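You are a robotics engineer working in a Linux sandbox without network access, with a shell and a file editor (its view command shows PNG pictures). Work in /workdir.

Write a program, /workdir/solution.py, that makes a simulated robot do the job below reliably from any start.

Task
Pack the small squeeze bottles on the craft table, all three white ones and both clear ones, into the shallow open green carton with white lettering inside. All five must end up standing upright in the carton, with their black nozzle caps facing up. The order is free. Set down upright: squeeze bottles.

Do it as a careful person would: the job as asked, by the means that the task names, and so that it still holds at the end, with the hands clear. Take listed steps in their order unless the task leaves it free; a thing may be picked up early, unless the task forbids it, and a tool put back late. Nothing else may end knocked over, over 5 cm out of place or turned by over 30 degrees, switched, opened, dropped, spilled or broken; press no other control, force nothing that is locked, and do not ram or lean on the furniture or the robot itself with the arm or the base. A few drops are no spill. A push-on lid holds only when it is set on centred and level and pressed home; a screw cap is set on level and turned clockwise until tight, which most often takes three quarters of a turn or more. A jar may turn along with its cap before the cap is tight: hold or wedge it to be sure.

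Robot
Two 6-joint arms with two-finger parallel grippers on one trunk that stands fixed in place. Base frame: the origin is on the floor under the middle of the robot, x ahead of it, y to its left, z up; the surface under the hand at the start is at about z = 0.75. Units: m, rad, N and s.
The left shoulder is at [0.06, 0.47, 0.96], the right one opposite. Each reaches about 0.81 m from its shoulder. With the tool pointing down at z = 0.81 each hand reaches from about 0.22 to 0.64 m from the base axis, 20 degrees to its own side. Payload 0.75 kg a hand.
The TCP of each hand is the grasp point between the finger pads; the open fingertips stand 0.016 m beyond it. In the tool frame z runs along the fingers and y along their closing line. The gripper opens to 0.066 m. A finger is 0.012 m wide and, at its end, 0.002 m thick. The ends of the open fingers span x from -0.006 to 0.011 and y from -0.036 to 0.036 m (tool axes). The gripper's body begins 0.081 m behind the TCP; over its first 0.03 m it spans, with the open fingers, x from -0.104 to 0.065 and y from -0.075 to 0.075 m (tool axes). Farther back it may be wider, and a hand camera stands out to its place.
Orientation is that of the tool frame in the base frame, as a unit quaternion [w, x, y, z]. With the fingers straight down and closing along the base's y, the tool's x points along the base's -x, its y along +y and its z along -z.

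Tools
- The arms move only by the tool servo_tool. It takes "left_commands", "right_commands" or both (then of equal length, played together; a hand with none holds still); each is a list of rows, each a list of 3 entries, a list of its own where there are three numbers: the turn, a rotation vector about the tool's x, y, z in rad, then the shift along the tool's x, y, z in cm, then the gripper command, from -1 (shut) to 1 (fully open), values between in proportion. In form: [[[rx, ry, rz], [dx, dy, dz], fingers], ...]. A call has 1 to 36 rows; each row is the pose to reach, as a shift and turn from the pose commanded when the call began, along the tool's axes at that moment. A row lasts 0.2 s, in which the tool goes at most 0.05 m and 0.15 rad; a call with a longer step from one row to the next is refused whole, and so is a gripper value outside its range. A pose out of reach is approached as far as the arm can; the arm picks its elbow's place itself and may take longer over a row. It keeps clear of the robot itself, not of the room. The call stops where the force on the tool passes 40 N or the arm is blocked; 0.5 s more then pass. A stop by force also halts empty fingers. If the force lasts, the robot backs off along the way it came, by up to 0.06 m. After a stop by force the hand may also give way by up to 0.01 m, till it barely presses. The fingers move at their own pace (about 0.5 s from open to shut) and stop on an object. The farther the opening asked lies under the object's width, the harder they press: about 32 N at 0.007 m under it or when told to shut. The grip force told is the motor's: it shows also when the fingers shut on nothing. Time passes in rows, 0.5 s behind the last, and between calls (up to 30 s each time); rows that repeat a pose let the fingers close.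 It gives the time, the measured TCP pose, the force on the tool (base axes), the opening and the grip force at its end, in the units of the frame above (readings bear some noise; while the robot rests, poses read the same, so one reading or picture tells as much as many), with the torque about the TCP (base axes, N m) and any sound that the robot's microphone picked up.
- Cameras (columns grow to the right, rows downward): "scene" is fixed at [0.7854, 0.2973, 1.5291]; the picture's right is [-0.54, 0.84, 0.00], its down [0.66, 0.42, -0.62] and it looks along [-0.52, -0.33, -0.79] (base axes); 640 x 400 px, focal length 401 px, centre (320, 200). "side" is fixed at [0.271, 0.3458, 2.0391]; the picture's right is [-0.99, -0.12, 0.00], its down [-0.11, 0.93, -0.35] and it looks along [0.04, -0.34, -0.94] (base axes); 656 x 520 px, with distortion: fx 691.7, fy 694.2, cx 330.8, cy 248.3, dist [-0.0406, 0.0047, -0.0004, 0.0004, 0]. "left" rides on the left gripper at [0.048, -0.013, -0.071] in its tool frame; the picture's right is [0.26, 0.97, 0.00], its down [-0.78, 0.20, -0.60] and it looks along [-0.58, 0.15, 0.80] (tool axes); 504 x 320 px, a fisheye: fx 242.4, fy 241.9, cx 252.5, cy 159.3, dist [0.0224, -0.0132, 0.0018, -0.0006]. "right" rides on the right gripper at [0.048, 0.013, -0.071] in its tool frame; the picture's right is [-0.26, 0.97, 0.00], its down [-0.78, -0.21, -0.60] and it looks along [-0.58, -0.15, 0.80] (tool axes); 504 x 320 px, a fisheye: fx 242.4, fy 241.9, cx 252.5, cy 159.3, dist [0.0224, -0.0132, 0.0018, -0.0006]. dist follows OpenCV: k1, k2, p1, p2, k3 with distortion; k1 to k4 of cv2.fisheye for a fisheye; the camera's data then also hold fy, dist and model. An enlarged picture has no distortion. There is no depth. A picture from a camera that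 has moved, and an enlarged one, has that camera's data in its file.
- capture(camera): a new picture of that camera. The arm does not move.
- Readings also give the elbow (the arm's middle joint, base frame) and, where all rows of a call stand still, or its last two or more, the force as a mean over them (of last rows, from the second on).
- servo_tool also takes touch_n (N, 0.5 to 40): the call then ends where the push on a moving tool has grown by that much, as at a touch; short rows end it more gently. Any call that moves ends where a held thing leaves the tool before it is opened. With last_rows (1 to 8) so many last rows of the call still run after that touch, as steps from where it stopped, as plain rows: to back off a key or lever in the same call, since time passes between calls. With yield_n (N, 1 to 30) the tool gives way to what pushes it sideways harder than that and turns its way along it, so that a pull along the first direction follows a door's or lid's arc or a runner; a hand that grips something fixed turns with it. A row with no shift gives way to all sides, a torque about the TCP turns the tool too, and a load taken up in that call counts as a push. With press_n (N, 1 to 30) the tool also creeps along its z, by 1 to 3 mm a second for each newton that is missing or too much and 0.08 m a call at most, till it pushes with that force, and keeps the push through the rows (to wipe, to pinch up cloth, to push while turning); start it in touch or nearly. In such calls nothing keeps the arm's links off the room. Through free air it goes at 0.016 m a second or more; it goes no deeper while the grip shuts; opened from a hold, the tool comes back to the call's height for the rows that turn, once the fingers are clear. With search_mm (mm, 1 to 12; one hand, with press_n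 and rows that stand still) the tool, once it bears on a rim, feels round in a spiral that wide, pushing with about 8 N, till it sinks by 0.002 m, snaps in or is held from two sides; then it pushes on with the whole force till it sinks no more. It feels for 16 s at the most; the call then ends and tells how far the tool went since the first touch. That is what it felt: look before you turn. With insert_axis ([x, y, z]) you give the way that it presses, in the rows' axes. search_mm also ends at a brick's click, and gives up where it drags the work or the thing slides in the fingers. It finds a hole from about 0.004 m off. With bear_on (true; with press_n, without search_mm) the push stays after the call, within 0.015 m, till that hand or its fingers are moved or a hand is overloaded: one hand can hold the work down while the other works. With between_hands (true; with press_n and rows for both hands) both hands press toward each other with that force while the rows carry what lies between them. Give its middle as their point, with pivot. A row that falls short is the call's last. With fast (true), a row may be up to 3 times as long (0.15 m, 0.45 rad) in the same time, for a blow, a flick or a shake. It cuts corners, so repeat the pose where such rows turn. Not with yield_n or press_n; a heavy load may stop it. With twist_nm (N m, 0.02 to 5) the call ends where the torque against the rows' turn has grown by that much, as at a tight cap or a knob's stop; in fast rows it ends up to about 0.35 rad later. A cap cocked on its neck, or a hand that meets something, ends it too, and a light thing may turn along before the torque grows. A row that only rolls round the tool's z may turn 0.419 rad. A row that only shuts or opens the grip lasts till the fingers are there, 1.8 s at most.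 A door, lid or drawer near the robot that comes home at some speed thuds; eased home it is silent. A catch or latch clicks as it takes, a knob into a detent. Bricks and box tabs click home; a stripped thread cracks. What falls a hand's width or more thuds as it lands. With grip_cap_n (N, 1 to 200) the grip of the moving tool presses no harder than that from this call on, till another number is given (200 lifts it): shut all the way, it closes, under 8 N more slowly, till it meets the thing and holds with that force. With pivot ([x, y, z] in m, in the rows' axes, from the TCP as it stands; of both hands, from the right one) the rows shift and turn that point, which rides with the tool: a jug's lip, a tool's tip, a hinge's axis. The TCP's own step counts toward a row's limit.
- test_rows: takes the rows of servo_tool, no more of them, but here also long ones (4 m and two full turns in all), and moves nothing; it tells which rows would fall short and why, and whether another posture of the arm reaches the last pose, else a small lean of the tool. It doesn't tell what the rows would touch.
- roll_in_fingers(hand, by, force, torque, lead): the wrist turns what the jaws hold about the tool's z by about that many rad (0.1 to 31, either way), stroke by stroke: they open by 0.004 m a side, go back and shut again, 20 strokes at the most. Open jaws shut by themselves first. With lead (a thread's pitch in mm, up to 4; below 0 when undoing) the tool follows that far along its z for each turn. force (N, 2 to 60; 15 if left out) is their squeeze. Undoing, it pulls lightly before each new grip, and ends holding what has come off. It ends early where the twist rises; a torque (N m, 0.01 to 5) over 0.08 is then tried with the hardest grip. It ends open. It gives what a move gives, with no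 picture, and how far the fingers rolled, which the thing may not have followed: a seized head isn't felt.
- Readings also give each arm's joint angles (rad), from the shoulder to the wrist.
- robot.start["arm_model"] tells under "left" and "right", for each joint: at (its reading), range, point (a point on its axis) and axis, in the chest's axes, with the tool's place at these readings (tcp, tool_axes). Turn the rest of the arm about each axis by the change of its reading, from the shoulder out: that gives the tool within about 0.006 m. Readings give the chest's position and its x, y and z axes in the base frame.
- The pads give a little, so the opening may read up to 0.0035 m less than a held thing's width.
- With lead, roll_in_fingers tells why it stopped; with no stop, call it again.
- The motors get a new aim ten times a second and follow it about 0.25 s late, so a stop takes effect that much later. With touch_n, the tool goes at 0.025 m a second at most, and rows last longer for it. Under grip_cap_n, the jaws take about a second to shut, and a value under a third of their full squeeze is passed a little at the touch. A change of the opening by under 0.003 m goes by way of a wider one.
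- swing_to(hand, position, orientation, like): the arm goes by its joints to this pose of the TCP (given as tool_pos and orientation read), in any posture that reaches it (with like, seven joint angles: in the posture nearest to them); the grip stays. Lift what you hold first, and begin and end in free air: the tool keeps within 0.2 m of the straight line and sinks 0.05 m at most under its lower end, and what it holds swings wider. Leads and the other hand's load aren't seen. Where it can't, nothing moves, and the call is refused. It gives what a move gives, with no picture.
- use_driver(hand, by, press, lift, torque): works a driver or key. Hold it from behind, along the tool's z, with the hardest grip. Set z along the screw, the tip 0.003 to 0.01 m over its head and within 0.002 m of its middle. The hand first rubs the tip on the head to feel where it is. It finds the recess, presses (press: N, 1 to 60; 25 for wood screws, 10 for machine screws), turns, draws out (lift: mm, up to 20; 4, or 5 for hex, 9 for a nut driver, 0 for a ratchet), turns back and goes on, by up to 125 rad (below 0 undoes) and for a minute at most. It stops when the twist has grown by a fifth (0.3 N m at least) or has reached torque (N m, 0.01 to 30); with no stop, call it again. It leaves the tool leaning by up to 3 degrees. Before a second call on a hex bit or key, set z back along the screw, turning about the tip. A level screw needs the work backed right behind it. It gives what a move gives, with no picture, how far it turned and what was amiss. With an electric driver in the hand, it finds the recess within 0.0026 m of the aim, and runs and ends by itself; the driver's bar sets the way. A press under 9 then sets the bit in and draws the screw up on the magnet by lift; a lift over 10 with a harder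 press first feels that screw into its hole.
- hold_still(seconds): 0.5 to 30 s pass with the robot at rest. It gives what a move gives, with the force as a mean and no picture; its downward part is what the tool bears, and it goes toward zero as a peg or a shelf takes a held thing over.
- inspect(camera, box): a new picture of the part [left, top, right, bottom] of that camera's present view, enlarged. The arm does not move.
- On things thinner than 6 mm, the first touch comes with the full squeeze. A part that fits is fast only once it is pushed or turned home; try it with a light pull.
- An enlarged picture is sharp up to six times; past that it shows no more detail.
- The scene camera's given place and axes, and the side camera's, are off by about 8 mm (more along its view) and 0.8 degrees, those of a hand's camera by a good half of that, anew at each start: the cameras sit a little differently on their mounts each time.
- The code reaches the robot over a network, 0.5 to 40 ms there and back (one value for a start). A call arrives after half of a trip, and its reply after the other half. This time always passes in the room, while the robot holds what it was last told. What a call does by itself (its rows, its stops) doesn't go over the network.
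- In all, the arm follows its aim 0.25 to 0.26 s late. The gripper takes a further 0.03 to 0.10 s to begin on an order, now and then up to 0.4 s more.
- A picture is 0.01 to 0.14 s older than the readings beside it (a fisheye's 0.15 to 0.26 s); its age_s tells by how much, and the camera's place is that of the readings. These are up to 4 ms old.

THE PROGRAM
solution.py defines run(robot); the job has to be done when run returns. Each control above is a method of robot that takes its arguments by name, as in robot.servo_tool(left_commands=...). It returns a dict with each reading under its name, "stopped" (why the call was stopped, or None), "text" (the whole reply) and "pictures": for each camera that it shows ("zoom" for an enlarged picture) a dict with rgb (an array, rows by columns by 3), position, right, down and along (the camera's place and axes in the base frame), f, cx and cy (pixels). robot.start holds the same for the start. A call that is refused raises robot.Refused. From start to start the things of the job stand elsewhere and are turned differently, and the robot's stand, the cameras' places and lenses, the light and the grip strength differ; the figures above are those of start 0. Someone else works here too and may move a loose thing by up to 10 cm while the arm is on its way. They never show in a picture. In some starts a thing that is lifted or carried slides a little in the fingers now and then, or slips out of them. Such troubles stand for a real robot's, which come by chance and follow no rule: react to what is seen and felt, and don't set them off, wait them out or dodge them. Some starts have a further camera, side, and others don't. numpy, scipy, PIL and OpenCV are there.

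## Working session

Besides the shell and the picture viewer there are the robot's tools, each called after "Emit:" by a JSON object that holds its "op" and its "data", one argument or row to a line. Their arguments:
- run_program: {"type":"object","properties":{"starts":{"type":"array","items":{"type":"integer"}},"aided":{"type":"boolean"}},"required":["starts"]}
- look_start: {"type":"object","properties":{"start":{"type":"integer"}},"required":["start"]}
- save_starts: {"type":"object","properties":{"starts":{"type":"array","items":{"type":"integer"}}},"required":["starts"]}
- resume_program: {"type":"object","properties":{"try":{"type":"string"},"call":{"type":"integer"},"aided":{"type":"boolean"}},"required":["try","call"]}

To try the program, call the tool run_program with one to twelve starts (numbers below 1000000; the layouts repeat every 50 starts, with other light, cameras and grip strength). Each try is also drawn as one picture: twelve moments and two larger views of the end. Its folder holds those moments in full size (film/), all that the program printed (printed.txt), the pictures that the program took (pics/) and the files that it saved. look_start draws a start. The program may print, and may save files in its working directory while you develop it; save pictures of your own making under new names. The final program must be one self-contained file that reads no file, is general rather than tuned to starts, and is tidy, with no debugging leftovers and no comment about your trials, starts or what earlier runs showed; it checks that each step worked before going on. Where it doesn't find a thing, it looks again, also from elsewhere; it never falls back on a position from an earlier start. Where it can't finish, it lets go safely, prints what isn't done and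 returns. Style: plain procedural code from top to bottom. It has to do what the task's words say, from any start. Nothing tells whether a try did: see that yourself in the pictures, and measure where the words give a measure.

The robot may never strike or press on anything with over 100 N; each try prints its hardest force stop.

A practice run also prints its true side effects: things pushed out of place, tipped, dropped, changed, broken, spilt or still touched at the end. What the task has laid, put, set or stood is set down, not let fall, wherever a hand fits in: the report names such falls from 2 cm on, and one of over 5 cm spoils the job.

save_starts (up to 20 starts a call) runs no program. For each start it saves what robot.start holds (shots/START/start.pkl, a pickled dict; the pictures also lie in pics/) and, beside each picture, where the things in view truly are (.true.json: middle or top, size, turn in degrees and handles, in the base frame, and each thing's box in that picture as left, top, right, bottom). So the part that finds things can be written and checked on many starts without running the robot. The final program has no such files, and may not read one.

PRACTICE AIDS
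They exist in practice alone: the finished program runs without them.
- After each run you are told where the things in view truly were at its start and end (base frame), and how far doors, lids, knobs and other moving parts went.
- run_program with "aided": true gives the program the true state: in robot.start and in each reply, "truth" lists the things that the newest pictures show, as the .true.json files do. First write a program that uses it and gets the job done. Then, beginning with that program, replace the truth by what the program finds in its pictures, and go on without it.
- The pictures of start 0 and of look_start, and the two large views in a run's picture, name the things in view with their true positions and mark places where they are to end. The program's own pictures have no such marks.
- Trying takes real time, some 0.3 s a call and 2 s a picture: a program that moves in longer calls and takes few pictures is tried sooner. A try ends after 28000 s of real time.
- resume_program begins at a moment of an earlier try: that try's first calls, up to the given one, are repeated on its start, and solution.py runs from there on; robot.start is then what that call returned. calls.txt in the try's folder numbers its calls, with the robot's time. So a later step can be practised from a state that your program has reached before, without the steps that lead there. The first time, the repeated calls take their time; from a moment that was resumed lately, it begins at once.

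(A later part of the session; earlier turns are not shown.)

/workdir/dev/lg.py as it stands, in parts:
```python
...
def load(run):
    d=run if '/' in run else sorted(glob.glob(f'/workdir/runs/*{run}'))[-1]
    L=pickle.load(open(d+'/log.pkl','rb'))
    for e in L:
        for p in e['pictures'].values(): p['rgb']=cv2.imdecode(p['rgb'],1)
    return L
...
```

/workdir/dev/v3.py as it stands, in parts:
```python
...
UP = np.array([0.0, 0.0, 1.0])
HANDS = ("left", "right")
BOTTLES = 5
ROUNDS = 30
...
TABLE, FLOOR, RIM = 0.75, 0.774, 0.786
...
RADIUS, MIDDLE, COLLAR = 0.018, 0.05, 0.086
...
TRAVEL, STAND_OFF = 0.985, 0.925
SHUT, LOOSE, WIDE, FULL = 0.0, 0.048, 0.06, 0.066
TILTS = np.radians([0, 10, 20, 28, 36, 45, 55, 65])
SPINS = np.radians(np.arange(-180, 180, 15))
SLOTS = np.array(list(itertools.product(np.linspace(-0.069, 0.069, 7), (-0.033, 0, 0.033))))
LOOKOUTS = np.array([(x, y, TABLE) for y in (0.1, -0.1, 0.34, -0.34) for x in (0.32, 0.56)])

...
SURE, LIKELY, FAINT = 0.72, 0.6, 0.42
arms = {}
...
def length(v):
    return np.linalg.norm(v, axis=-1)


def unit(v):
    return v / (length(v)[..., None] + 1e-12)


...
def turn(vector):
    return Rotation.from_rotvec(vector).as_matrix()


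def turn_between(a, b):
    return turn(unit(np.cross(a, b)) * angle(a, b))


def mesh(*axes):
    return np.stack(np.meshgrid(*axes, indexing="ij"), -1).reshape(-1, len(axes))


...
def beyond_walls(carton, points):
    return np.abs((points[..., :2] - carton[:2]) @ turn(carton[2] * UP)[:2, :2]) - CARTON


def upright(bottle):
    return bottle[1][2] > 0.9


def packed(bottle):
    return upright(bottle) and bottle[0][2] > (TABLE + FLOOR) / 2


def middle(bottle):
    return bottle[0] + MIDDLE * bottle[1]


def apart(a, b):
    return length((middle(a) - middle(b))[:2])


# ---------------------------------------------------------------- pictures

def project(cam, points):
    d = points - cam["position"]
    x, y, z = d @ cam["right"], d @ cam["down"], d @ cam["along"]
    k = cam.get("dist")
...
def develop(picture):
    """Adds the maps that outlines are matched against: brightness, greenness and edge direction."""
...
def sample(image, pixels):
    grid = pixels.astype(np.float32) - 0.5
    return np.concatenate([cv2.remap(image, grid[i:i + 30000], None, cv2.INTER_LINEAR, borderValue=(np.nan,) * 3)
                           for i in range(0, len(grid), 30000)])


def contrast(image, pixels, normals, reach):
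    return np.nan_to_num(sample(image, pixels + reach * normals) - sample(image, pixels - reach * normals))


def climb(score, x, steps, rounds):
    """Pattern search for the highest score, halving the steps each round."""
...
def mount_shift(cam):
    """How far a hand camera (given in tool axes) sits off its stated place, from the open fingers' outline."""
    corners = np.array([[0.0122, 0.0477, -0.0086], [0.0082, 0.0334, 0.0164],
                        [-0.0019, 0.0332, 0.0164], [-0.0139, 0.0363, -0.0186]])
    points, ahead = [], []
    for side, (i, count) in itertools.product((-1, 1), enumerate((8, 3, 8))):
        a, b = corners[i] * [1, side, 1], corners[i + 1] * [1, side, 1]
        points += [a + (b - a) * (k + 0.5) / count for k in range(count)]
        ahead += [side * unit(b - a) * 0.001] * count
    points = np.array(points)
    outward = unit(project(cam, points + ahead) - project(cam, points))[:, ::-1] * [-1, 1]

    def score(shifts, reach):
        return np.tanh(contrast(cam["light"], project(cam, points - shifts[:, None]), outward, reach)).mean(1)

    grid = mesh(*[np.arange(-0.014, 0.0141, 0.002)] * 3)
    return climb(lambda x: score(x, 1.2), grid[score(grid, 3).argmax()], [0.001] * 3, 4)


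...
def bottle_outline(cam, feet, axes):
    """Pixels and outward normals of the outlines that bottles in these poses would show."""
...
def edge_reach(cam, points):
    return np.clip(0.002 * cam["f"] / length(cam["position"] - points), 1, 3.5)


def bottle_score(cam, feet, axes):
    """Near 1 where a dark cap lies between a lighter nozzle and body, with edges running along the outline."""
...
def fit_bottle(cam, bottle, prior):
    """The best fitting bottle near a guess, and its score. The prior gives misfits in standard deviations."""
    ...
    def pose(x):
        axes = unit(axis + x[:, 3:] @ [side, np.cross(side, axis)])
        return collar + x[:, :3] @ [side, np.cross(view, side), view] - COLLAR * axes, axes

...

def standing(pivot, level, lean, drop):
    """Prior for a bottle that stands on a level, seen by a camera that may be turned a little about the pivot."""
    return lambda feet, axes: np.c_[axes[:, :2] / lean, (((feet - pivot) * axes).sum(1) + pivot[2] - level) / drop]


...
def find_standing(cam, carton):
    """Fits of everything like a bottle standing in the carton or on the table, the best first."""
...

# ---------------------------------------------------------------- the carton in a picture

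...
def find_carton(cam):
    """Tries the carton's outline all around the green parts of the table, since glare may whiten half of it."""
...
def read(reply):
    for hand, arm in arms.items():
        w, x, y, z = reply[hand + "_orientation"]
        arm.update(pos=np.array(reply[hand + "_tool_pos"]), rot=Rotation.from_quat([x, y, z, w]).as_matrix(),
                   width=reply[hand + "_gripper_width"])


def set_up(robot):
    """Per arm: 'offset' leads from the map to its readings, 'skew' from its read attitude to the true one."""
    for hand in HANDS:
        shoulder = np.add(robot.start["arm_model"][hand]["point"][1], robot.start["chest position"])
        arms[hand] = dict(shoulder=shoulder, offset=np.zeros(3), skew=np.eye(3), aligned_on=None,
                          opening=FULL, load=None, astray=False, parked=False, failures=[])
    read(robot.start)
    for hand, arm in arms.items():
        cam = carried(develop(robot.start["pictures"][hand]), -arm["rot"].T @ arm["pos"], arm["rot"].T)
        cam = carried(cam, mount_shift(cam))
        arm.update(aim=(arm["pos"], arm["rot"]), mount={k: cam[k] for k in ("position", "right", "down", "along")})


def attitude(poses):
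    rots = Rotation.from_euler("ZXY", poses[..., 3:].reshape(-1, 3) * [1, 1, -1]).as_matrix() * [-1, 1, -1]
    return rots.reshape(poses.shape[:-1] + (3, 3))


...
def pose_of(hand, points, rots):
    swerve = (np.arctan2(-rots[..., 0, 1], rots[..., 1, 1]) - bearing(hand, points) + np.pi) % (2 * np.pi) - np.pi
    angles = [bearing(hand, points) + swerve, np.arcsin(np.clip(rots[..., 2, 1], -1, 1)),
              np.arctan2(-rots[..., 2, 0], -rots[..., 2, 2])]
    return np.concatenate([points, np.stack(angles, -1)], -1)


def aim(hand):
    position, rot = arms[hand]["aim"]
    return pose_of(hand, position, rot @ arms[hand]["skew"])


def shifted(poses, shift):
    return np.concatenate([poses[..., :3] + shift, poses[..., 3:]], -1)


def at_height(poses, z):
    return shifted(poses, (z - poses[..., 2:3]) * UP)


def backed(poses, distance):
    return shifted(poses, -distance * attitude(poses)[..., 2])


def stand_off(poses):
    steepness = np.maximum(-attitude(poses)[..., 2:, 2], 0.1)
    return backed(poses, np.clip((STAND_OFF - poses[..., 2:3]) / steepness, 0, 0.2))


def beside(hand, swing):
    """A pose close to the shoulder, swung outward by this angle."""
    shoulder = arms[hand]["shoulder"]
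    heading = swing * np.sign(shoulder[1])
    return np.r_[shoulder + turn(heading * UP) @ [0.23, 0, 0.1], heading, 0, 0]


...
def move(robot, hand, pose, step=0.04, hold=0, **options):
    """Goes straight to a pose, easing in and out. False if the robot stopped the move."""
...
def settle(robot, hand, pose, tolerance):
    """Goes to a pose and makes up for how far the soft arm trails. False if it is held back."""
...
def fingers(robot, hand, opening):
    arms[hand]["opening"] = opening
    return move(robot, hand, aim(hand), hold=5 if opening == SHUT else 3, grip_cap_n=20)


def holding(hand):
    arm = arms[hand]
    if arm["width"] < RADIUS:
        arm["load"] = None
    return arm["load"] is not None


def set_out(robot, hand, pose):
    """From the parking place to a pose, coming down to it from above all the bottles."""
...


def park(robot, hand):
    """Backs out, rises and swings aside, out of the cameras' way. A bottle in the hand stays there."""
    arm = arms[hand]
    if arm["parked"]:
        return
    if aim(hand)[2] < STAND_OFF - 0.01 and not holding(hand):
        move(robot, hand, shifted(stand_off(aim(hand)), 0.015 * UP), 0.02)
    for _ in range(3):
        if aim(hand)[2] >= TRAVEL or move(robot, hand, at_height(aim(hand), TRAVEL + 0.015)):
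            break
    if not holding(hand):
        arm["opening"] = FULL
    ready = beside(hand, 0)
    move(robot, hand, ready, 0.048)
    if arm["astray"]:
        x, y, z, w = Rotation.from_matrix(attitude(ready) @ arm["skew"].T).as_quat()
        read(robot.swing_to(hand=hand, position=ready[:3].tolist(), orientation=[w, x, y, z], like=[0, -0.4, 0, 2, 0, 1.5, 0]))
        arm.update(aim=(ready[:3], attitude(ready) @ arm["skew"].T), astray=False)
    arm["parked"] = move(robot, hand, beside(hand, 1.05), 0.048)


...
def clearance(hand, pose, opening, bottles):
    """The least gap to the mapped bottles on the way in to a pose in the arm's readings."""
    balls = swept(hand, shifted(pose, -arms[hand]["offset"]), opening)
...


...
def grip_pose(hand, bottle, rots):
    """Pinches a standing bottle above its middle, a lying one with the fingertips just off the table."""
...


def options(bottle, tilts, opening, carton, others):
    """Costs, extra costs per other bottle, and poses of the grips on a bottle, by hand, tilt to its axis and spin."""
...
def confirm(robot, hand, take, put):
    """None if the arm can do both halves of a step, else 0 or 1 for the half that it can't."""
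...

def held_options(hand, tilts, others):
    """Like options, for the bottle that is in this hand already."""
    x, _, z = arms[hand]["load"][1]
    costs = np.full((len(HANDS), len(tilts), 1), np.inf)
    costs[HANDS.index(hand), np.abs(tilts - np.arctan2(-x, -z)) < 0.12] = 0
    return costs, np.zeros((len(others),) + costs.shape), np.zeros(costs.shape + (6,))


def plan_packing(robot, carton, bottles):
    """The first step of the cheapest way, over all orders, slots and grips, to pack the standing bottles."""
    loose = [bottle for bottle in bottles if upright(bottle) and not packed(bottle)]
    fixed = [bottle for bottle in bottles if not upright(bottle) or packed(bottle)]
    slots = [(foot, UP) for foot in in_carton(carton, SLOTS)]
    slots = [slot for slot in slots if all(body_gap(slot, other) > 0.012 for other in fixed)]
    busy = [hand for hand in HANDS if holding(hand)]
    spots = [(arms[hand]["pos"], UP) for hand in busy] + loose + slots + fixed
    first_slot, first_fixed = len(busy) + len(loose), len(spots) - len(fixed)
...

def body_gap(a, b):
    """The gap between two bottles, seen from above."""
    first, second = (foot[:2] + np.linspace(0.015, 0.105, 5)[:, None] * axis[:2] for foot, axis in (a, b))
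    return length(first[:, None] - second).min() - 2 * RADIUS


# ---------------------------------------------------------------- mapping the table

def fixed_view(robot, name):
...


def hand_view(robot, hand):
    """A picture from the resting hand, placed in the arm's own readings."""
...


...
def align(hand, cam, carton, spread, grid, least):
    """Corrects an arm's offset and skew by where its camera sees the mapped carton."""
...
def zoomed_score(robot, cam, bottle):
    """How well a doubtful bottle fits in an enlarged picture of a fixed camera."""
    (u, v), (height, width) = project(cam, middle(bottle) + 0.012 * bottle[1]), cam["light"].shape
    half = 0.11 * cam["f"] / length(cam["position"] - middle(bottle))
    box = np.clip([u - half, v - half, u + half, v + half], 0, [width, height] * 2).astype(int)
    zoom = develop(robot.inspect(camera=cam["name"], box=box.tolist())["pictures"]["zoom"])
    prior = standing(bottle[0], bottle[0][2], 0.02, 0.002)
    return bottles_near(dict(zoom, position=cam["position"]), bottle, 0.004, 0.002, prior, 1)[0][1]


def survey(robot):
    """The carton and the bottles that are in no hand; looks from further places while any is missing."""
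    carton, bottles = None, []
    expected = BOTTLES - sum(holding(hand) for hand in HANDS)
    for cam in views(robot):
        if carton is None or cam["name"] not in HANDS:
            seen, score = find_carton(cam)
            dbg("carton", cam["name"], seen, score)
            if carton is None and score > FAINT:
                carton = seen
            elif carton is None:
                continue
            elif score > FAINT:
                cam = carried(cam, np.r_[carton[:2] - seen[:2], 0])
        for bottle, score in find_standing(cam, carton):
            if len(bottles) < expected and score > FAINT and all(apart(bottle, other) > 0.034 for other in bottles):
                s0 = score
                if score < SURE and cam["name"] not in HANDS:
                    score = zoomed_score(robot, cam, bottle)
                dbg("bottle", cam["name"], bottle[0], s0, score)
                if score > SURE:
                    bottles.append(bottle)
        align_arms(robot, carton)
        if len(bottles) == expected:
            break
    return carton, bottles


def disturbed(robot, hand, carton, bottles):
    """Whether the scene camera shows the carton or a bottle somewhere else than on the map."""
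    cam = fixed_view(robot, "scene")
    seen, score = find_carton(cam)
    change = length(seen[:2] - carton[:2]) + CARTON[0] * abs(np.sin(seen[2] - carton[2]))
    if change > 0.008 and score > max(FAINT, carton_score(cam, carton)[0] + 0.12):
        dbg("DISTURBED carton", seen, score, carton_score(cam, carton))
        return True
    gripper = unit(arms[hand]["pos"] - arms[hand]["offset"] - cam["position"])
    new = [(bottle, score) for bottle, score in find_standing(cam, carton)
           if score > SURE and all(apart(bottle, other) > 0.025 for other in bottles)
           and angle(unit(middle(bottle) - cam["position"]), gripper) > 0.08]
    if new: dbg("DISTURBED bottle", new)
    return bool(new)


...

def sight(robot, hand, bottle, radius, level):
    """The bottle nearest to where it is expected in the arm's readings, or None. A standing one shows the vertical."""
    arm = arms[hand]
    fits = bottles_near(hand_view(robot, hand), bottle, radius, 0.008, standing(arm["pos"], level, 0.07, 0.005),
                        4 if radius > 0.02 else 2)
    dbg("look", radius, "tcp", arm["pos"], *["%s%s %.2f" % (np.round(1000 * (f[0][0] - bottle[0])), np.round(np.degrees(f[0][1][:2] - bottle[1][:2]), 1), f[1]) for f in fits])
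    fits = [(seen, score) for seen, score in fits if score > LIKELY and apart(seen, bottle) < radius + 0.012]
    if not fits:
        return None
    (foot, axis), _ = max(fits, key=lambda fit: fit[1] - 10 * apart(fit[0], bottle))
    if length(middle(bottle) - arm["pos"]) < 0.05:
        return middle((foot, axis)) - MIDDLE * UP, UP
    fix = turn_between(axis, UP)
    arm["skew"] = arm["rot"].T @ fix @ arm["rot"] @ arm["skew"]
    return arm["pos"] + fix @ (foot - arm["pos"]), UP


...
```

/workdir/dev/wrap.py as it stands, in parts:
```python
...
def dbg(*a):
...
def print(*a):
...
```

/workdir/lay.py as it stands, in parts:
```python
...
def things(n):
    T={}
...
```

```bash
cd /workdir && cp dev/v3.py dev/v4.py && cat > /tmp/ed.py <<'EOF'
import re
s=open('/workdir/dev/v4.py').read()
def rep(a,b):
    global s
    assert s.count(a)==1,(s.count(a),a)
    s=s.replace(a,b)
def cut(a,b,new):
    global s
    i=s.index(a); j=s.index(b,i) if b else len(s)
    s=s[:i]+new+s[j:]

rep('''SPINS = np.radians(np.arange(-180, 180, 15))
''','''RAISING, TURNING = np.radians([-55, -45, 45, 55, 65]), np.radians([-105, -90, -75, 75, 90, 105])
SPINS = np.radians(np.arange(-180, 180, 15))
''')

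# mount
rep('''        return np.tanh(contrast(cam["light"], project(cam, points - shifts[:, None]), outward, reach)).mean(1)
''','''        return np.tanh(3 * contrast(cam["light"], project(cam, points - shifts[:, None]), outward, reach)).mean(1)
''')
rep('''    return climb(lambda x: score(x, 1.2), grid[score(grid, 3).argmax()], [0.001] * 3, 4)
''','''    shifts = np.array([climb(lambda x: score(x, 1.2), x, [0.001] * 3, 4) for x in grid[np.argsort(-score(grid, 3))[:20]]])
    return shifts[score(shifts, 1.2).argmax()]
''')

cut('def standing(pivot','# ---------------------------------------------------------------- the carton in a picture','''def resting(guess, pivot, lean, drop, slide):
    """Prior for a bottle that rests as guessed, seen by a camera that may be turned a little about the pivot."""
    foot, axis = guess

    def prior(feet, axes):
        shift = feet + MIDDLE * axes - middle(guess)
        if not upright(guess):
            return np.c_[shift / [slide, slide, 3 * drop], (axes - axis) / [0.2, 0.2, 3 * lean]]
        return np.c_[shift[:, :2] / slide, (((feet - pivot) * axes).sum(1) + pivot[2] - foot[2]) / drop, axes[:, :2] / lean]

    return prior


def best_guesses(cam, feet, axes, count):
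    """The best scoring of these bottles, each with its cap at another place in the picture."""
    scores, collars = bottle_score(cam, feet, axes), feet + COLLAR * axes
    pixels, guesses = project(cam, collars), []
    while len(guesses) < count and scores.max() > (0.3 if guesses else -1):
        best = scores.argmax()
        guesses.append((feet[best], axes[best]))
        scores[length(pixels - pixels[best]) < 4 * edge_reach(cam, collars[best])] = -1
    return guesses


def bottles_near(cam, bottle, radius, rise, prior, count):
    """Fits from a guess and from the best few places around it."""
    steps = np.arange(-radius, radius + 1e-4, 0.002)
    feet = bottle[0] + mesh(steps, steps, (-rise, 0, rise))
    guesses = best_guesses(cam, feet, np.broadcast_to(bottle[1], feet.shape), count)
    return [fit_bottle(cam, guess, prior) for guess in guesses + [bottle]]


def dark_caps(cam, carton, axes, height):
    """Feet and axes of the bottles whose caps, this high over carton or table, would lie on dark spots."""
    collars = mesh(np.arange(0.12, 0.82, 0.0025), np.arange(-0.62, 0.62, 0.0025), [FLOOR + height])
    sight = collars - cam["position"]
    outside = beyond_walls(carton, collars).max(1) > -0.014
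    collars[outside] += sight[outside] * (TABLE - FLOOR) / sight[outside, 2:]
    views, found = unit(-sight[length(sight) < cam["range"]]), []
    collars = collars[length(sight) < cam["range"]]
    for axis in axes:
        front = unit(views - np.outer(views @ axis, axis))
        cap, nozzle, shoulder = sample(cam["light"], project(cam, np.stack(
            [collars + r * front + z * axis for r, z in ((0.011, 0.001), (0.004, 0.014), (0.017, -0.017))], 1))).T
        feet = collars[(nozzle - cap > 0.1) & (shoulder - cap > 0.2)] - COLLAR * axis
        found.append(np.c_[feet, np.broadcast_to(axis, feet.shape)])
    return np.hsplit(np.concatenate(found), 2)


def find_bottles(cam, carton):
    """Fits of everything like a bottle that stands or lies in the carton or on the table, the best first."""
    fits = []
    for axes, height in (([UP], COLLAR), (turn(np.outer(SPINS, UP))[:, 0], RADIUS)):
        feet, axes = dark_caps(cam, carton, axes, height)
        for guess in best_guesses(cam, feet, axes, 12) if len(feet) else []:
            (foot, axis), score = fit_bottle(cam, guess, resting(guess, guess[0], cam["lean"], 0.1 * cam["lean"], 1))
            fits.append(((foot, UP if upright(guess) else axis), score))
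    distinct = []
    for (foot, axis), score in sorted(fits, key=lambda fit: -fit[1]):
        ray = unit(foot + COLLAR * axis - cam["position"])
        if all(length(np.cross(other + COLLAR * lean - cam["position"], ray)) > 0.012 for (other, lean), _ in distinct):
            distinct.append(((foot, axis), score))
    return distinct


''')

rep('''opening=FULL, load=None, astray=False''','''opening=FULL, load=None, origin=None, astray=False''')

cut('''    if arm["astray"]:
        x, y''','''    arm["parked"] = move(''','''    if arm["astray"]:
        regain_posture(robot, hand, ready)
''')
rep('''def park(robot, hand):''','''def regain_posture(robot, hand, pose):
    """After a stop or a move out of reach, brings the arm back to its elbow-up posture."""
    arm = arms[hand]
    rot = attitude(pose) @ arm["skew"].T
    x, y, z, w = Rotation.from_matrix(rot).as_quat()
    try:
        read(robot.swing_to(hand=hand, position=pose[:3].tolist(), orientation=[w, x, y, z], like=[0, -0.4, 0, 2, 0, 1.5, 0]))
        arm.update(aim=(pose[:3], rot), astray=False)
    except robot.Refused as refusal:
        print(f"The {hand} arm keeps its posture: {refusal}")


def park(robot, hand):''')

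rep('''def shifted(poses, shift):''','''def present_pose(hand):
    arm = arms[hand]
    return pose_of(hand, arm["pos"], arm["rot"] @ arm["skew"])


def shifted(poses, shift):''')

cut('def body_gap(a, b):','# ---------------------------------------------------------------- mapping','''def plan_aside(robot, carton, bottles, movers, goals, tilts):
    """The cheapest step that takes one of the movers (None: the bottle in a hand) to one of the goals, or None."""
    goals = [goal for goal in goals if all(body_gap(goal, other) > 0.04 for other in bottles)]
    puts = [options(goal, tilts, LOOSE, carton, bottles) for goal in goals]
    choices = []
    for mover in movers:
        if mover is None:
            costs, blocks, takes = held_options(next(filter(holding, HANDS)), tilts, bottles)
        else:
            costs, blocks, takes = options(mover, tilts, WIDE, carton, bottles)
        fetch = costs + blocks.sum(0)
        for goal, (costs, blocks, poses) in zip(goals, puts):
            leave = costs + blocks.sum(0) + 8 * length(middle(goal)[:2] - HANDY)
            for way in np.ndindex(fetch.shape[:2]):
                choices.append((fetch[way].min() + leave[way].min(), dict(
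                    hand=HANDS[way[0]], bottle=mover, take=takes[way][fetch[way].argmin()],
                    goal=goal, put=poses[way][leave[way].argmin()])))
    refused = []
    for cost, step in sorted(choices, key=lambda choice: choice[0]):
        if cost > 45 or len(refused) > 20:
            break
        if not any(np.array_equal(pose, step[half]) for half in ("take", "put") for pose in refused):
            dbg("aside", cost, step)
            fault = confirm(robot, step["hand"], step["take"], step["put"])
            if fault is None:
                return step
            refused.append(step["put" if fault else "take"])
    return None


def plan(robot, carton, bottles):
    """The next step, or None. What has fallen or can't go straight into the carton goes by a bare spot on the table."""
    fallen = [bottle for bottle in bottles if not upright(bottle)]
    loose = [bottle for bottle in bottles if upright(bottle) and not packed(bottle)]
    busy = list(filter(holding, HANDS))
    step = plan_packing(robot, carton, bottles) if busy or not fallen else None
    if step or not (busy or fallen or loose):
        return step
    spots = bare_spots(fixed_view(robot, "scene"), carton)
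    standing = [(spot, UP) for spot in spots]
    lying = [(spot + RADIUS * UP - MIDDLE * axis, axis) for spot in spots for axis in turn(np.outer((2.4, -2.4), UP))[:, 0]]
    aside = functools.partial(plan_aside, robot, carton, bottles)
    if busy:
        tilts = np.array([held_tilt(busy[0])])
        return aside([None], standing, tilts) or aside([None], lying, tilts)
    if fallen:
        return aside(fallen, standing, RAISING) or plan_packing(robot, carton, bottles) or aside(fallen, lying, TURNING)
    return aside(loose, standing, TILTS)


''')
rep('''def apart(a, b):
    return length((middle(a) - middle(b))[:2])
''','''def apart(a, b):
    return length((middle(a) - middle(b))[:2])


def body_gap(a, b):
    """The gap between two bottles, seen from above."""
    first, second = (foot[:2] + np.linspace(0.015, 0.105, 5)[:, None] * axis[:2] for foot, axis in (a, b))
    return length(first[:, None] - second).min() - 2 * RADIUS
''')
cut('def held_options(','def plan_packing','''def held_tilt(hand):
    x, _, z = arms[hand]["load"][1]
    return np.arctan2(-x, -z)


def held_options(hand, tilts, others):
    """Like options, for the bottle that is in this hand already."""
    costs = np.full((len(HANDS), len(tilts), 1), np.inf)
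    costs[HANDS.index(hand), np.abs(tilts - held_tilt(hand)) < 0.12] = 0
    return costs, np.zeros((len(others),) + costs.shape), np.zeros(costs.shape + (6,))


''')
rep('''LOOKOUTS = ''','''HANDY = np.array([0.36, 0.0])
LOOKOUTS = ''')

rep('''    prior = standing(bottle[0], bottle[0][2], 0.02, 0.002)
    return bottles_near(dict(zoom, position=cam["position"]), bottle, 0.004, 0.002, prior, 1)[0][1]
''','''    fits = bottles_near(dict(zoom, position=cam["position"]), bottle, 0.004, 0.002, resting(bottle, bottle[0], 0.02, 0.002, 1), 1)
    return max(score for _, score in fits)
''')
rep('''        for bottle, score in find_standing(cam, carton):
''','''        for bottle, score in find_bottles(cam, carton):
''')
rep('''dbg("bottle", cam["name"], bottle[0], s0, score)''','''dbg("bottle", cam["name"], bottle[0], "" if upright(bottle) else bottle[1], s0, score)''')
rep('''for bottle, score in find_standing(cam, carton)
           if score > SURE and all(''','''for bottle, score in find_bottles(cam, carton)
           if score > SURE and all(''')
rep('''def disturbed(robot''','''def bare_spots(cam, carton):
    """Spots in front of the robot, clear of the carton, where the picture shows plain table all around."""
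    spots = mesh(np.arange(0.28, 0.49, 0.05), np.arange(-0.3, 0.31, 0.06), [TABLE])
    steps = np.arange(-0.04, 0.041, 0.004)
    light = sample(cam["light"], project(cam, spots[:, None] + mesh(steps, steps, [0])))
    return spots[(light.std(1) < 0.06) & (beyond_walls(carton, spots).max(1) > 0.06)]


def disturbed(robot''')

cut('def sight(robot',None,'''def sight(robot, hand, bottle, radius):
    """The bottle nearest to where it is expected in the arm's readings, or None. A standing one shows the vertical."""
    arm, first = arms[hand], radius > 0.02
    prior = resting(bottle, arm["pos"], *((0.07, 0.005, 1) if first else (0.025, 0.002, 0.3 * radius)))
    fits = bottles_near(hand_view(robot, hand), bottle, radius, 0.008, prior, 4 if first else 2)
    dbg("look", radius, "tcp", arm["pos"], *["%s%s %.2f" % (np.round(1000 * (f[0][0] - bottle[0])), np.round(np.degrees(f[0][1] - bottle[1]), 1), f[1]) for f in fits])
    fits = [(seen, score) for seen, score in fits if score > LIKELY and apart(seen, bottle) < radius + 0.012]
    if not fits:
        return None
    (foot, axis), _ = max(fits, key=lambda fit: fit[1] - 10 * apart(fit[0], bottle))
    if not upright(bottle):
        return foot, axis
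    if length(middle(bottle) - arm["pos"]) < 0.05:
        return middle((foot, axis)) - MIDDLE * UP, UP
    fix = turn_between(axis, UP)
    arm["skew"] = arm["rot"].T @ fix @ arm["rot"] @ arm["skew"]
    return arm["pos"] + fix @ (foot - arm["pos"]), UP


def pick(robot, step, carton, bottles):
    """Closes in on a bottle under the hand's camera, grips it and lifts it. True if it is in the hand."""
    hand, mapped = step["hand"], step["bottle"]
    arm, others = arms[hand], [bottle for bottle in bottles if bottle is not mapped]

    def grip(bottle):
        return grip_pose(hand, bottle, turn_between(mapped[1], bottle[1]) @ attitude(step["take"]))

    arm["opening"] = WIDE
    if not set_out(robot, hand, stand_off(shifted(step["take"], arm["offset"]))) or disturbed(robot, hand, carton, bottles):
        return False
    bottle = sight(robot, hand, (mapped[0] + arm["offset"], mapped[1]), 0.04)
    if bottle is None:
        return False
    found = bottle[0] - arm["offset"], bottle[1]
    if any(apart(found, other) < apart(found, mapped) for other in others) or (
            apart(found, mapped) > 0.02 and clearance(hand, grip(bottle), WIDE, others) < 0.003):
        return False
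    if apart(found, mapped) > 0.01 and not move(robot, hand, stand_off(grip(bottle))):
        return False
    for back, tolerance, radius in ((0.075, 0.012, 0.016), (0.035, 0.006, 0.01), (0, 0.003, 0.01)):
        if not settle(robot, hand, backed(grip(bottle), back), tolerance):
            return False
        seen = sight(robot, hand, bottle, radius)
        if seen is None and back:
            return False
        bottle = seen or bottle
    if length(grip(bottle)[:3] - arm["pos"]) > 0.004 and not settle(robot, hand, grip(bottle), 0.003):
        return False
    if not fingers(robot, hand, SHUT) or abs(arm["width"] - 2 * RADIUS + 0.003) > 0.005:
        fingers(robot, hand, WIDE)
        return False
    axes = arm["rot"] @ arm["skew"]
    arm.update(load=((bottle[0] - arm["pos"]) @ axes, bottle[1] @ axes), origin=dict(hand=hand, goal=found, put=step["take"]))
    return move(robot, hand, at_height(aim(hand), TRAVEL + 0.01), 0.025) and holding(hand)


def check_load(robot, hand):
    """Measures anew how the bottle sits in the fingers. Returns the picture with the bottle blanked, or None."""
    arm, cam = arms[hand], hand_view(robot, hand)
    if not holding(hand):
        return None
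    near, across = dict(cam, **arm["mount"]), np.array([0, 1, 0])
    centre, axis = middle(arm["load"]) * (1 - across), arm["load"][1]
    frame = np.column_stack([np.cross(across, axis), across, axis])

    def prior(feet, axes):
        return np.c_[(feet + MIDDLE * axes - centre) @ frame / [0.002, 0.001, 0.015], axes @ frame[:, :2] / [0.15, 0.015]]

    fits = bottles_near(near, arm["load"], 0.004, 0.002, prior, 1)
    if max(score for _, score in fits) < 0.8:
        for slide, lean in itertools.product((0, 0.012, 0.024, 0.036), turn(np.outer((-0.3, -0.15, 0, 0.15, 0.3), across)) @ axis):
            fits += bottles_near(near, (centre - slide * axis - MIDDLE * lean, lean), 0.006, 0.004, prior, 1)
    bottle, score = max(fits, key=lambda fit: fit[1] - 0.008 * (prior(*np.array(fit[0])[:, None]) ** 2).sum())
    dbg("held", np.round(1000 * (bottle[0] - arm["load"][0]), 1), "local", np.round(1000 * middle(bottle), 1), "axis", np.round(np.degrees((arm["rot"] @ arm["skew"] @ bottle[1])[:2]), 1), score, "w", arm["width"])
    if score > LIKELY:
        arm["load"] = bottle
    hull = cv2.convexHull(bottle_outline(near, arm["load"][0][None], arm["load"][1])[0][0].astype(np.int32))
    mask = cv2.dilate(cv2.fillConvexPoly(np.zeros(cam["green"].shape, np.uint8), hull, 1), np.ones((5, 5)))
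    return dict(cam, green=np.where(mask, np.nan, cam["green"]))


def carry_pose(step, height):
    """The pose, in the arm's readings, that holds the bottle true to its goal and this high above it."""
    arm, (foot, axis), rot = arms[step["hand"]], step["goal"], attitude(step["put"])
    rot = turn_between(rot @ arm["load"][1], axis) @ rot
    return pose_of(step["hand"], foot + arm["offset"] + height * UP - rot @ arm["load"][0], rot)


def touch_down(robot, step):
    """Lowers the bottle in short steps until it stalls. False if that happens too high, on something else."""
    hand = step["hand"]
    arm = arms[hand]
    for _ in range(16):
        before = arm["pos"][2]
        if not move(robot, hand, shifted(aim(hand), -0.006 * UP), 0.006) or not holding(hand):
            return False
        height = arm["pos"][2] - carry_pose(step, 0)[2]
        stalled, pressing = before - arm["pos"][2] < 0.002, arm["pos"][2] - arm["aim"][0][2] > 0.022
        dbg("down", 1000 * (before - arm["pos"][2]), "h", 1000 * height)
        if height < 0.011 and (stalled or pressing):
            return True
        if pressing:
            break
    arm["offset"] = arm["offset"] + 0.003 * UP
    return False


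def carry_over(robot, step):
    hand = step["hand"]
    if arms[hand]["parked"] and not move(robot, hand, beside(hand, 0)):
        return False
    return move(robot, hand, at_height(carry_pose(step, 0), TRAVEL), 0.035)


def let_go(robot, hand, bottles):
    arms[hand]["load"] = None
    fingers(robot, hand, WIDE if clearance(hand, present_pose(hand), WIDE, bottles) > 0.01 else LOOSE)


def put(robot, step, carton, bottles):
    """Carries the held bottle to its goal, sets it down and lets go. True if it did."""
    hand = step["hand"]
    if not (carry_over(robot, step) and check_load(robot, hand)):
        return False
    if not settle(robot, hand, at_height(carry_pose(step, 0), TRAVEL - 0.02), 0.012) or disturbed(robot, hand, carton, bottles):
        return False
    if not settle(robot, hand, carry_pose(step, 0.035), 0.008) or disturbed(robot, hand, carton, bottles):
        return False
    cam = check_load(robot, hand)
    if cam is None:
        return False
    if packed(step["goal"]):
        steps = np.arange(-0.012, 0.013, 0.003)
        align(hand, cam, carton, [0.005, 0.005, 0.003, 0.02, 0.02, 0.015], mesh(steps, steps, *[[0]] * 4), 0.1)
    dbg("goal", step["goal"][0], "local", (step["goal"][0][:2] - carton[:2]) @ turn(carton[2] * UP)[:2, :2])
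    if not (settle(robot, hand, carry_pose(step, 0.02), 0.005) and touch_down(robot, step)):
        return False
    let_go(robot, hand, bottles)
    return True


def put_back(robot, hand, bottles):
    """Sets a bottle that is still in the hand down where it was taken from."""
    step = arms[hand]["origin"]
    if carry_over(robot, step) and settle(robot, hand, carry_pose(step, 0.02), 0.005):
        touch_down(robot, step)
        let_go(robot, hand, bottles)
    park(robot, hand)


# ---------------------------------------------------------------- the job

def run(robot):
    set_up(robot)
    carton, bottles = None, []
    for rounds_left in range(ROUNDS, -1, -1):
        try:
            for hand in HANDS:
                park(robot, hand)
            carton, bottles = survey(robot)
            step = plan(robot, carton, bottles) if rounds_left and carton is not None else None
            if step is None:
                break
            hand = step["hand"]
            if not (holding(hand) or pick(robot, step, carton, bottles)):
                dbg("PICK FAILED")
                arms[hand]["failures"].append(step["take"])
            elif not put(robot, step, carton, [bottle for bottle in bottles if bottle is not step["bottle"]]):
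                dbg("PUT FAILED")
                arms[hand]["failures"].append(step["put"])
        except robot.Refused as refusal:
            print(f"A call was refused: {refusal}")
    for hand in filter(holding, HANDS):
        put_back(robot, hand, bottles)
    done, fallen = sum(map(packed, bottles)), sum(not upright(bottle) for bottle in bottles)
    if carton is None:
        print("Not done: the carton was not found.")
    elif done < BOTTLES:
        print(f"Not done: {done} of {BOTTLES} bottles stand in the carton; {len(bottles) - done - fallen} stand "
              f"outside it, {fallen} lie on their side and {BOTTLES - len(bottles)} were not seen.")
    else:
        print(f"All {BOTTLES} bottles stand upright in the carton.")
''')
open('/workdir/dev/v4.py','w').write(s)
EOF
python3 /tmp/ed.py && cat t20.py && python3 -c "
import sys;sys.path.insert(0,'dev');import v4"; python3 - <<'EOF'
import json,glob
f=sorted(glob.glob('/workdir/shots/3/pics/*scene.true.json'))[0]
print(open(f).read()[:900])
EOF
```

```text
import sys,pickle,time;sys.path.insert(0,'dev')
import numpy as np;np.set_printoptions(precision=4,suppress=True,linewidth=200)
import v3
from v3 import *
from lay import things
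log=[]
v3.dbg=lambda *a:log.append(a)
for n in map(int,sys.argv[1:]):
    class R:
        start=pickle.load(open(f'shots/{n}/start.pkl','rb'));Refused=KeyError
        def test_rows(**k): return dict(text='')
    t0=time.time();set_up(R);T=things(n)
    cam=dict(develop(R.start['pictures']['scene']),range=2,lean=0.01);t1=time.time()
    c,sc=find_carton(cam);t2=time.time()
    t=[t for t in T if 'carton' in t['name']][0];true=np.r_[t['centre'][:2],np.radians(t['yaw'])]
    F=find_standing(cam,c);t3=time.time()
    B=[(np.r_[t['centre'][:2],TABLE],UP) for t in T if 'squeeze' in t['name']]
    out=[];log.clear()
    while True:
        t4=time.time();s=plan_packing(R,true,B)
        if s is None: break
        out.append('%s%d(%.1fs)'%(s['hand'][0],round(np.degrees(s['put'][5])),time.time()-t4))
        B=[b for b in B if b is not s['bottle']]+[s['goal']]
    print(n,'%.1f %.1f %.1f'%(t1-t0,t2-t1,t3-t2),(1000*(c-true)[:2]).round(),'%.2f'%sc,[round(float(f[1]),2) for f in F[:7]],'cost %.1f'%log[0][1],' '.join(out),sum(map(packed,B)))
{"time_s": 0.0, "things": [{"name": "white squeeze bottle", "centre": [0.314, -0.059, 0.794], "size": [0.036, 0.036, 0.088], "yaw": -83.0, "tilt": 0, "foot_top_z": [0.75, 0.838], "box": [284, 203, 302, 232]}, {"name": "green paint carton", "centre": [0.49, -0.033, 0.768], "size": [0.218, 0.147, 0.036], "yaw": 179.0, "tilt": 0, "foot_top_z": [0.75, 0.786], "box": [189, 230, 316, 362]}, {"name": "clear squeeze bottle", "centre": [0.481, 0.219, 0.794], "size": [0.036, 0.036, 0.088], "yaw": -179.0, "tilt": 0, "foot_top_z": [0.75, 0.838], "box": [358, 339, 381, 369]}, {"name": "white squeeze bottle", "centre": [0.312, -0.284, 0.794], "size": [0.036, 0.036, 0.088], "yaw": 129.0, "tilt": 0, "foot_top_z": [0.75, 0.838], "box": [204, 160, 226, 189]}, {"name":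 "white squeeze bottle", "centre": [0.304, 0.168, 0.794], "size": [0.036, 0.036, 0.088], "yaw": -176.0, "tilt": 0, "foot_top_z": [0.75, 0.83
```

```bash
cd /workdir && cat > t29.py <<'EOF'
import sys,pickle,time;sys.path.insert(0,'dev')
import numpy as np;np.set_printoptions(precision=4,suppress=True,linewidth=200)
import v3,v4
from v4 import *
from lay import things
for n in map(int,sys.argv[1:]):
    S=pickle.load(open(f'shots/{n}/start.pkl','rb'));T=things(n)
    B=[(np.r_[t['centre'][:2],TABLE],UP) for t in T if 'squeeze' in t['name']]
    for name in ('scene','side'):
        if name not in S['pictures']: continue
        cam=dict(develop(S['pictures'][name]),range=2,lean=0.01)
        c,sc=find_carton(cam);t0=time.time()
        old=v3.find_standing(cam,c);t1=time.time();new=find_bottles(cam,c);t2=time.time()
        f=lambda F:' '.join(('L' if not upright(b) else '' if min(apart(b,o) for o in B)<0.04 else 'x')+'%.2f'%s for b,s in F if s>0.42)
        print(n,name,'%.1f %.1f'%(t1-t0,t2-t1),f(old),'|',f(new))
EOF
python3 t29.py 0 1 2 3 4 5 6 7 8 9 > /tmp/o1 & python3 t29.py 10 11 12 13 14 15 16 17 18 19 > /tmp/o2; wait; cat /tmp/o1 /tmp/o2
```

```text
0 scene 0.4 3.2 0.90 0.87 0.85 0.84 0.82 | 0.90 0.87 0.85 0.84 0.82 L0.48 L0.46 L0.45
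0 side 0.6 5.2 0.91 0.88 0.81 0.79 0.79 x0.54 x0.44 | 0.91 0.88 0.81 0.79 0.79 x0.54 L0.52 L0.51 L0.51 L0.49 L0.44 x0.44 L0.43
1 scene 0.4 3.0 0.91 0.91 0.86 0.81 0.80 | 0.91 0.91 0.86 0.81 0.80
1 side 0.6 4.9 0.84 0.83 0.80 0.74 | 0.84 0.83 0.80 0.74 L0.53 L0.50 L0.45 L0.45 L0.44 L0.43 L0.42
2 scene 0.4 3.9 0.90 0.81 0.80 0.80 0.75 | 0.90 0.81 0.80 0.80 0.75 L0.54 L0.49 L0.46 L0.45 L0.44 L0.42
2 side 0.8 5.7 0.85 0.80 0.74 0.54 0.52 x0.45 x0.43 | 0.85 0.80 0.74 L0.60 L0.60 L0.57 0.54 0.52 L0.50 L0.50 L0.49 L0.48 L0.48 L0.47 x0.45 L0.45 x0.43
3 scene 0.6 3.8 0.91 0.87 0.86 0.83 0.82 | 0.91 0.87 0.86 0.83 0.82 L0.46 L0.45 L0.43
3 side 0.8 5.4 0.86 0.84 0.83 0.80 0.77 x0.52 x0.46 x0.43 | 0.86 0.84 0.83 0.80 0.77 L0.64 L0.60 L0.58 L0.54 x0.52 L0.51 L0.48 L0.47 x0.46 L0.45 L0.45 x0.43 L0.43
4 scene 0.4 3.1 0.90 0.87 0.86 0.85 0.79 | 0.90 0.87 0.86 0.85 0.79
4 side 0.7 5.6 0.88 0.85 0.82 0.81 0.80 | 0.88 0.85 0.82 0.81 0.80 L0.57 L0.55 L0.53 L0.52 L0.51 L0.48 L0.48 L0.47 L0.46
5 scene 0.4 4.2 0.87 0.86 0.82 0.81 0.79 | 0.87 0.86 0.82 0.81 0.79 L0.53 L0.52 L0.49 L0.47 L0.43
5 side 0.6 5.8 0.88 0.83 0.82 0.81 0.81 | 0.88 0.83 0.82 0.81 0.81 L0.48 L0.47 L0.47 L0.44
6 scene 0.7 3.9 0.90 0.89 0.86 0.81 0.80 x0.46 x0.43 x0.43 | 0.90 0.89 0.86 0.81 0.80 L0.49 L0.49 L0.47 x0.46 L0.45 x0.43 x0.43
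6 side 0.6 5.3 0.88 0.87 0.81 0.78 0.74 | 0.88 0.87 0.81 0.78 0.74 L0.54 L0.47 L0.46 L0.46 L0.44 L0.42
7 scene 0.5 4.4 0.88 0.85 0.84 0.83 0.83 | 0.88 0.85 0.84 0.83 0.83 L0.52 L0.48 L0.48 L0.44
7 side 0.6 5.1 0.88 0.87 0.83 0.81 0.80 0.42 | 0.88 0.87 0.83 0.81 0.80 L0.54 L0.49 L0.49 L0.48 L0.48 L0.48 L0.48 L0.46 0.42
8 scene 0.5 3.3 0.91 0.89 0.84 0.83 0.82 | 0.91 0.89 0.84 0.83 0.82 L0.50 L0.49 L0.45 L0.44 L0.43 L0.43
8 side 0.7 5.3 0.88 0.87 0.85 0.79 0.73 x0.46 | 0.88 0.87 0.85 0.79 0.73 L0.65 L0.50 L0.50 L0.49 L0.48 L0.47 x0.46 L0.44
9 scene 0.4 2.6 0.91 0.87 0.87 0.84 0.67 | 0.91 0.87 0.87 0.84 0.67
9 side 0.4 4.5 0.88 0.88 0.80 0.78 0.69 | 0.88 0.88 0.80 0.78 0.69 L0.52 L0.49 L0.48 L0.46 L0.44 L0.43
10 scene 0.5 3.3 0.86 0.85 0.82 0.77 0.76 x0.44 | 0.86 0.86 0.82 0.77 0.77 L0.55 L0.47 L0.47 L0.47 x0.44
10 side 0.5 5.4 0.92 0.86 0.81 0.79 0.68 | 0.92 0.86 0.81 0.79 0.68 L0.50 L0.44 L0.44 L0.42
11 scene 0.4 3.2 0.91 0.90 0.86 0.82 0.79 x0.42 | 0.91 0.90 0.86 0.82 0.79 L0.48 L0.47 L0.46 L0.42 x0.42
11 side 0.4 3.7 0.90 0.89 0.84 0.82 0.80 | 0.90 0.89 0.84 0.82 0.80 L0.46 L0.45
12 scene 0.7 5.2 0.89 0.85 0.81 0.80 0.77 x0.53 x0.49 x0.46 x0.45 | 0.89 0.85 0.81 0.80 0.77 L0.54 L0.54 x0.53 x0.49 L0.49 x0.47 L0.46 L0.46 L0.46 x0.46 L0.45 x0.45
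12 side 0.6 4.4 0.92 0.91 0.90 0.84 0.69 x0.62 | 0.92 0.91 0.90 0.84 0.69 x0.62 L0.50 L0.48 L0.45 L0.44 L0.43
13 scene 0.5 3.3 0.88 0.86 0.86 0.77 0.75 | 0.88 0.86 0.86 0.77 0.75 L0.50 L0.47 L0.43
13 side 0.8 6.7 0.88 0.84 0.82 0.75 0.69 x0.48 0.47 x0.43 | 0.88 0.84 0.82 0.75 0.69 L0.63 L0.53 L0.51 x0.48 L0.47 0.47 L0.46 x0.43
14 scene 0.9 3.1 0.90 0.88 0.78 0.69 0.65 | 0.90 0.88 0.78 0.69 0.65
14 side 0.8 6.7 0.92 0.87 0.81 0.80 0.80 x0.54 x0.45 x0.44 | 0.92 0.87 0.81 0.80 0.80 L0.61 L0.57 x0.54 L0.51 L0.50 L0.49 L0.48 x0.45 L0.44 x0.44
15 scene 0.4 2.8 0.89 0.87 0.83 0.75 0.66 | 0.89 0.87 0.83 0.75 0.66 L0.52 L0.42
15 side 0.4 4.1 0.92 0.91 0.86 0.65 x0.47 | 0.92 0.91 0.86 0.65 L0.48 L0.48 L0.48 L0.47 x0.47 L0.43 L0.43
16 scene 0.4 3.3 0.94 0.89 0.79 0.76 0.76 | 0.94 0.89 0.79 0.76 0.76
16 side 0.5 5.9 0.86 0.85 0.76 0.57 | 0.86 0.85 0.76 0.57 L0.49 L0.48 L0.46 L0.45 L0.44 L0.43
17 scene 0.4 2.8 0.95 0.94 0.90 0.88 0.87 | 0.95 0.94 0.90 0.88 0.87 L0.43
17 side 0.5 4.4 0.93 0.92 0.89 0.85 0.85 x0.62 | 0.93 0.92 0.89 0.85 0.85 x0.62 L0.49 L0.44 L0.44
18 scene 0.4 3.5 0.91 0.90 0.88 0.88 0.79 | 0.91 0.90 0.88 0.88 0.79 L0.50 L0.46 L0.43 L0.43
18 side 0.7 4.6 0.91 0.85 0.76 0.71 0.57 x0.51 x0.47 x0.43 | 0.91 0.85 0.76 0.71 L0.61 0.57 L0.52 x0.51 L0.50 L0.49 L0.48 x0.47 L0.44 L0.44 L0.43
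19 scene 0.5 3.2 0.89 0.86 0.85 0.85 0.80 x0.42 | 0.89 0.86 0.85 0.85 0.80 L0.51 L0.48 L0.46 x0.42 L0.42
19 side 0.5 3.4 0.90 0.90 0.89 0.74 0.59 | 0.90 0.90 0.89 0.74 0.59 L0.55 L0.52 L0.44 L0.42 L0.42
```

```bash
cd /workdir && cat > /tmp/ed2.py <<'EOF'
exec(open('/tmp/ed.py').read().split("rep('''SPINS")[0])
cut('def find_bottles(','# ---------------------------------------------------------------- the carton in a picture','''def same_cap(cam, a, b):
    first, second = (foot + COLLAR * axis - cam["position"] for foot, axis in (a, b))
    return length(np.cross(unit(first), second)) < 0.012


def find_bottles(cam, carton, fallen_too):
    """Fits of everything like a bottle in the carton or on the table, the best first."""
    fits, distinct = [], []
    for axes, height in [([UP], COLLAR)] + fallen_too * [(turn(np.outer(SPINS, UP))[:, 0], RADIUS)]:
        feet, axes = dark_caps(cam, carton, axes, height)
        for guess in best_guesses(cam, feet, axes, 12) if len(feet) else []:
            (foot, axis), score = fit_bottle(cam, guess, resting(guess, guess[0], cam["lean"], 0.1 * cam["lean"], 1))
            fits.append(((foot, UP if upright(guess) else axis), score))
    for bottle, score in sorted(fits, key=lambda fit: -fit[1]):
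        if not any(same_cap(cam, bottle, other) for other, _ in distinct):
            distinct.append((bottle, score))
    return distinct


''')
rep('''in find_bottles(cam, carton):
''','''in find_bottles(cam, carton, True):
''')
rep('''in find_bottles(cam, carton)
           if score > SURE and all(apart(bottle, other) > 0.025 for other in bottles)''','''in find_bottles(cam, carton, False)
           if score > SURE and not any(apart(bottle, other) < 0.025 or same_cap(cam, bottle, other) for other in bottles)''')
open('/workdir/dev/v4.py','w').write(s)
EOF
python3 /tmp/ed2.py
cat > dev/drop.py <<'EOF'

# ---- dev: induced drops
_co=carry_over;_N=[0]
def carry_over(robot,step):
    hand=step['hand'];_N[0]+=1
    rng=np.random.default_rng(int(robot.start['pictures']['scene']['rgb'].sum())+_N[0])
    if _N[0] in (1,4):
        a=aim(hand);b=at_height(carry_pose(step,0),TRAVEL);t=rng.uniform(0,1)
        p=a+(b-a)*t
        move(robot,hand,p,0.035);dbg('RECOVER induced drop',t,p)
        fingers(robot,hand,0.045);fingers(robot,hand,SHUT)
        return False
    return _co(robot,step)
ROUNDS=12
EOF
cat dev/v4.py dev/drop.py dev/wrap.py > solution.py; python3 -c "import solution"
```

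```text
(no output)
```

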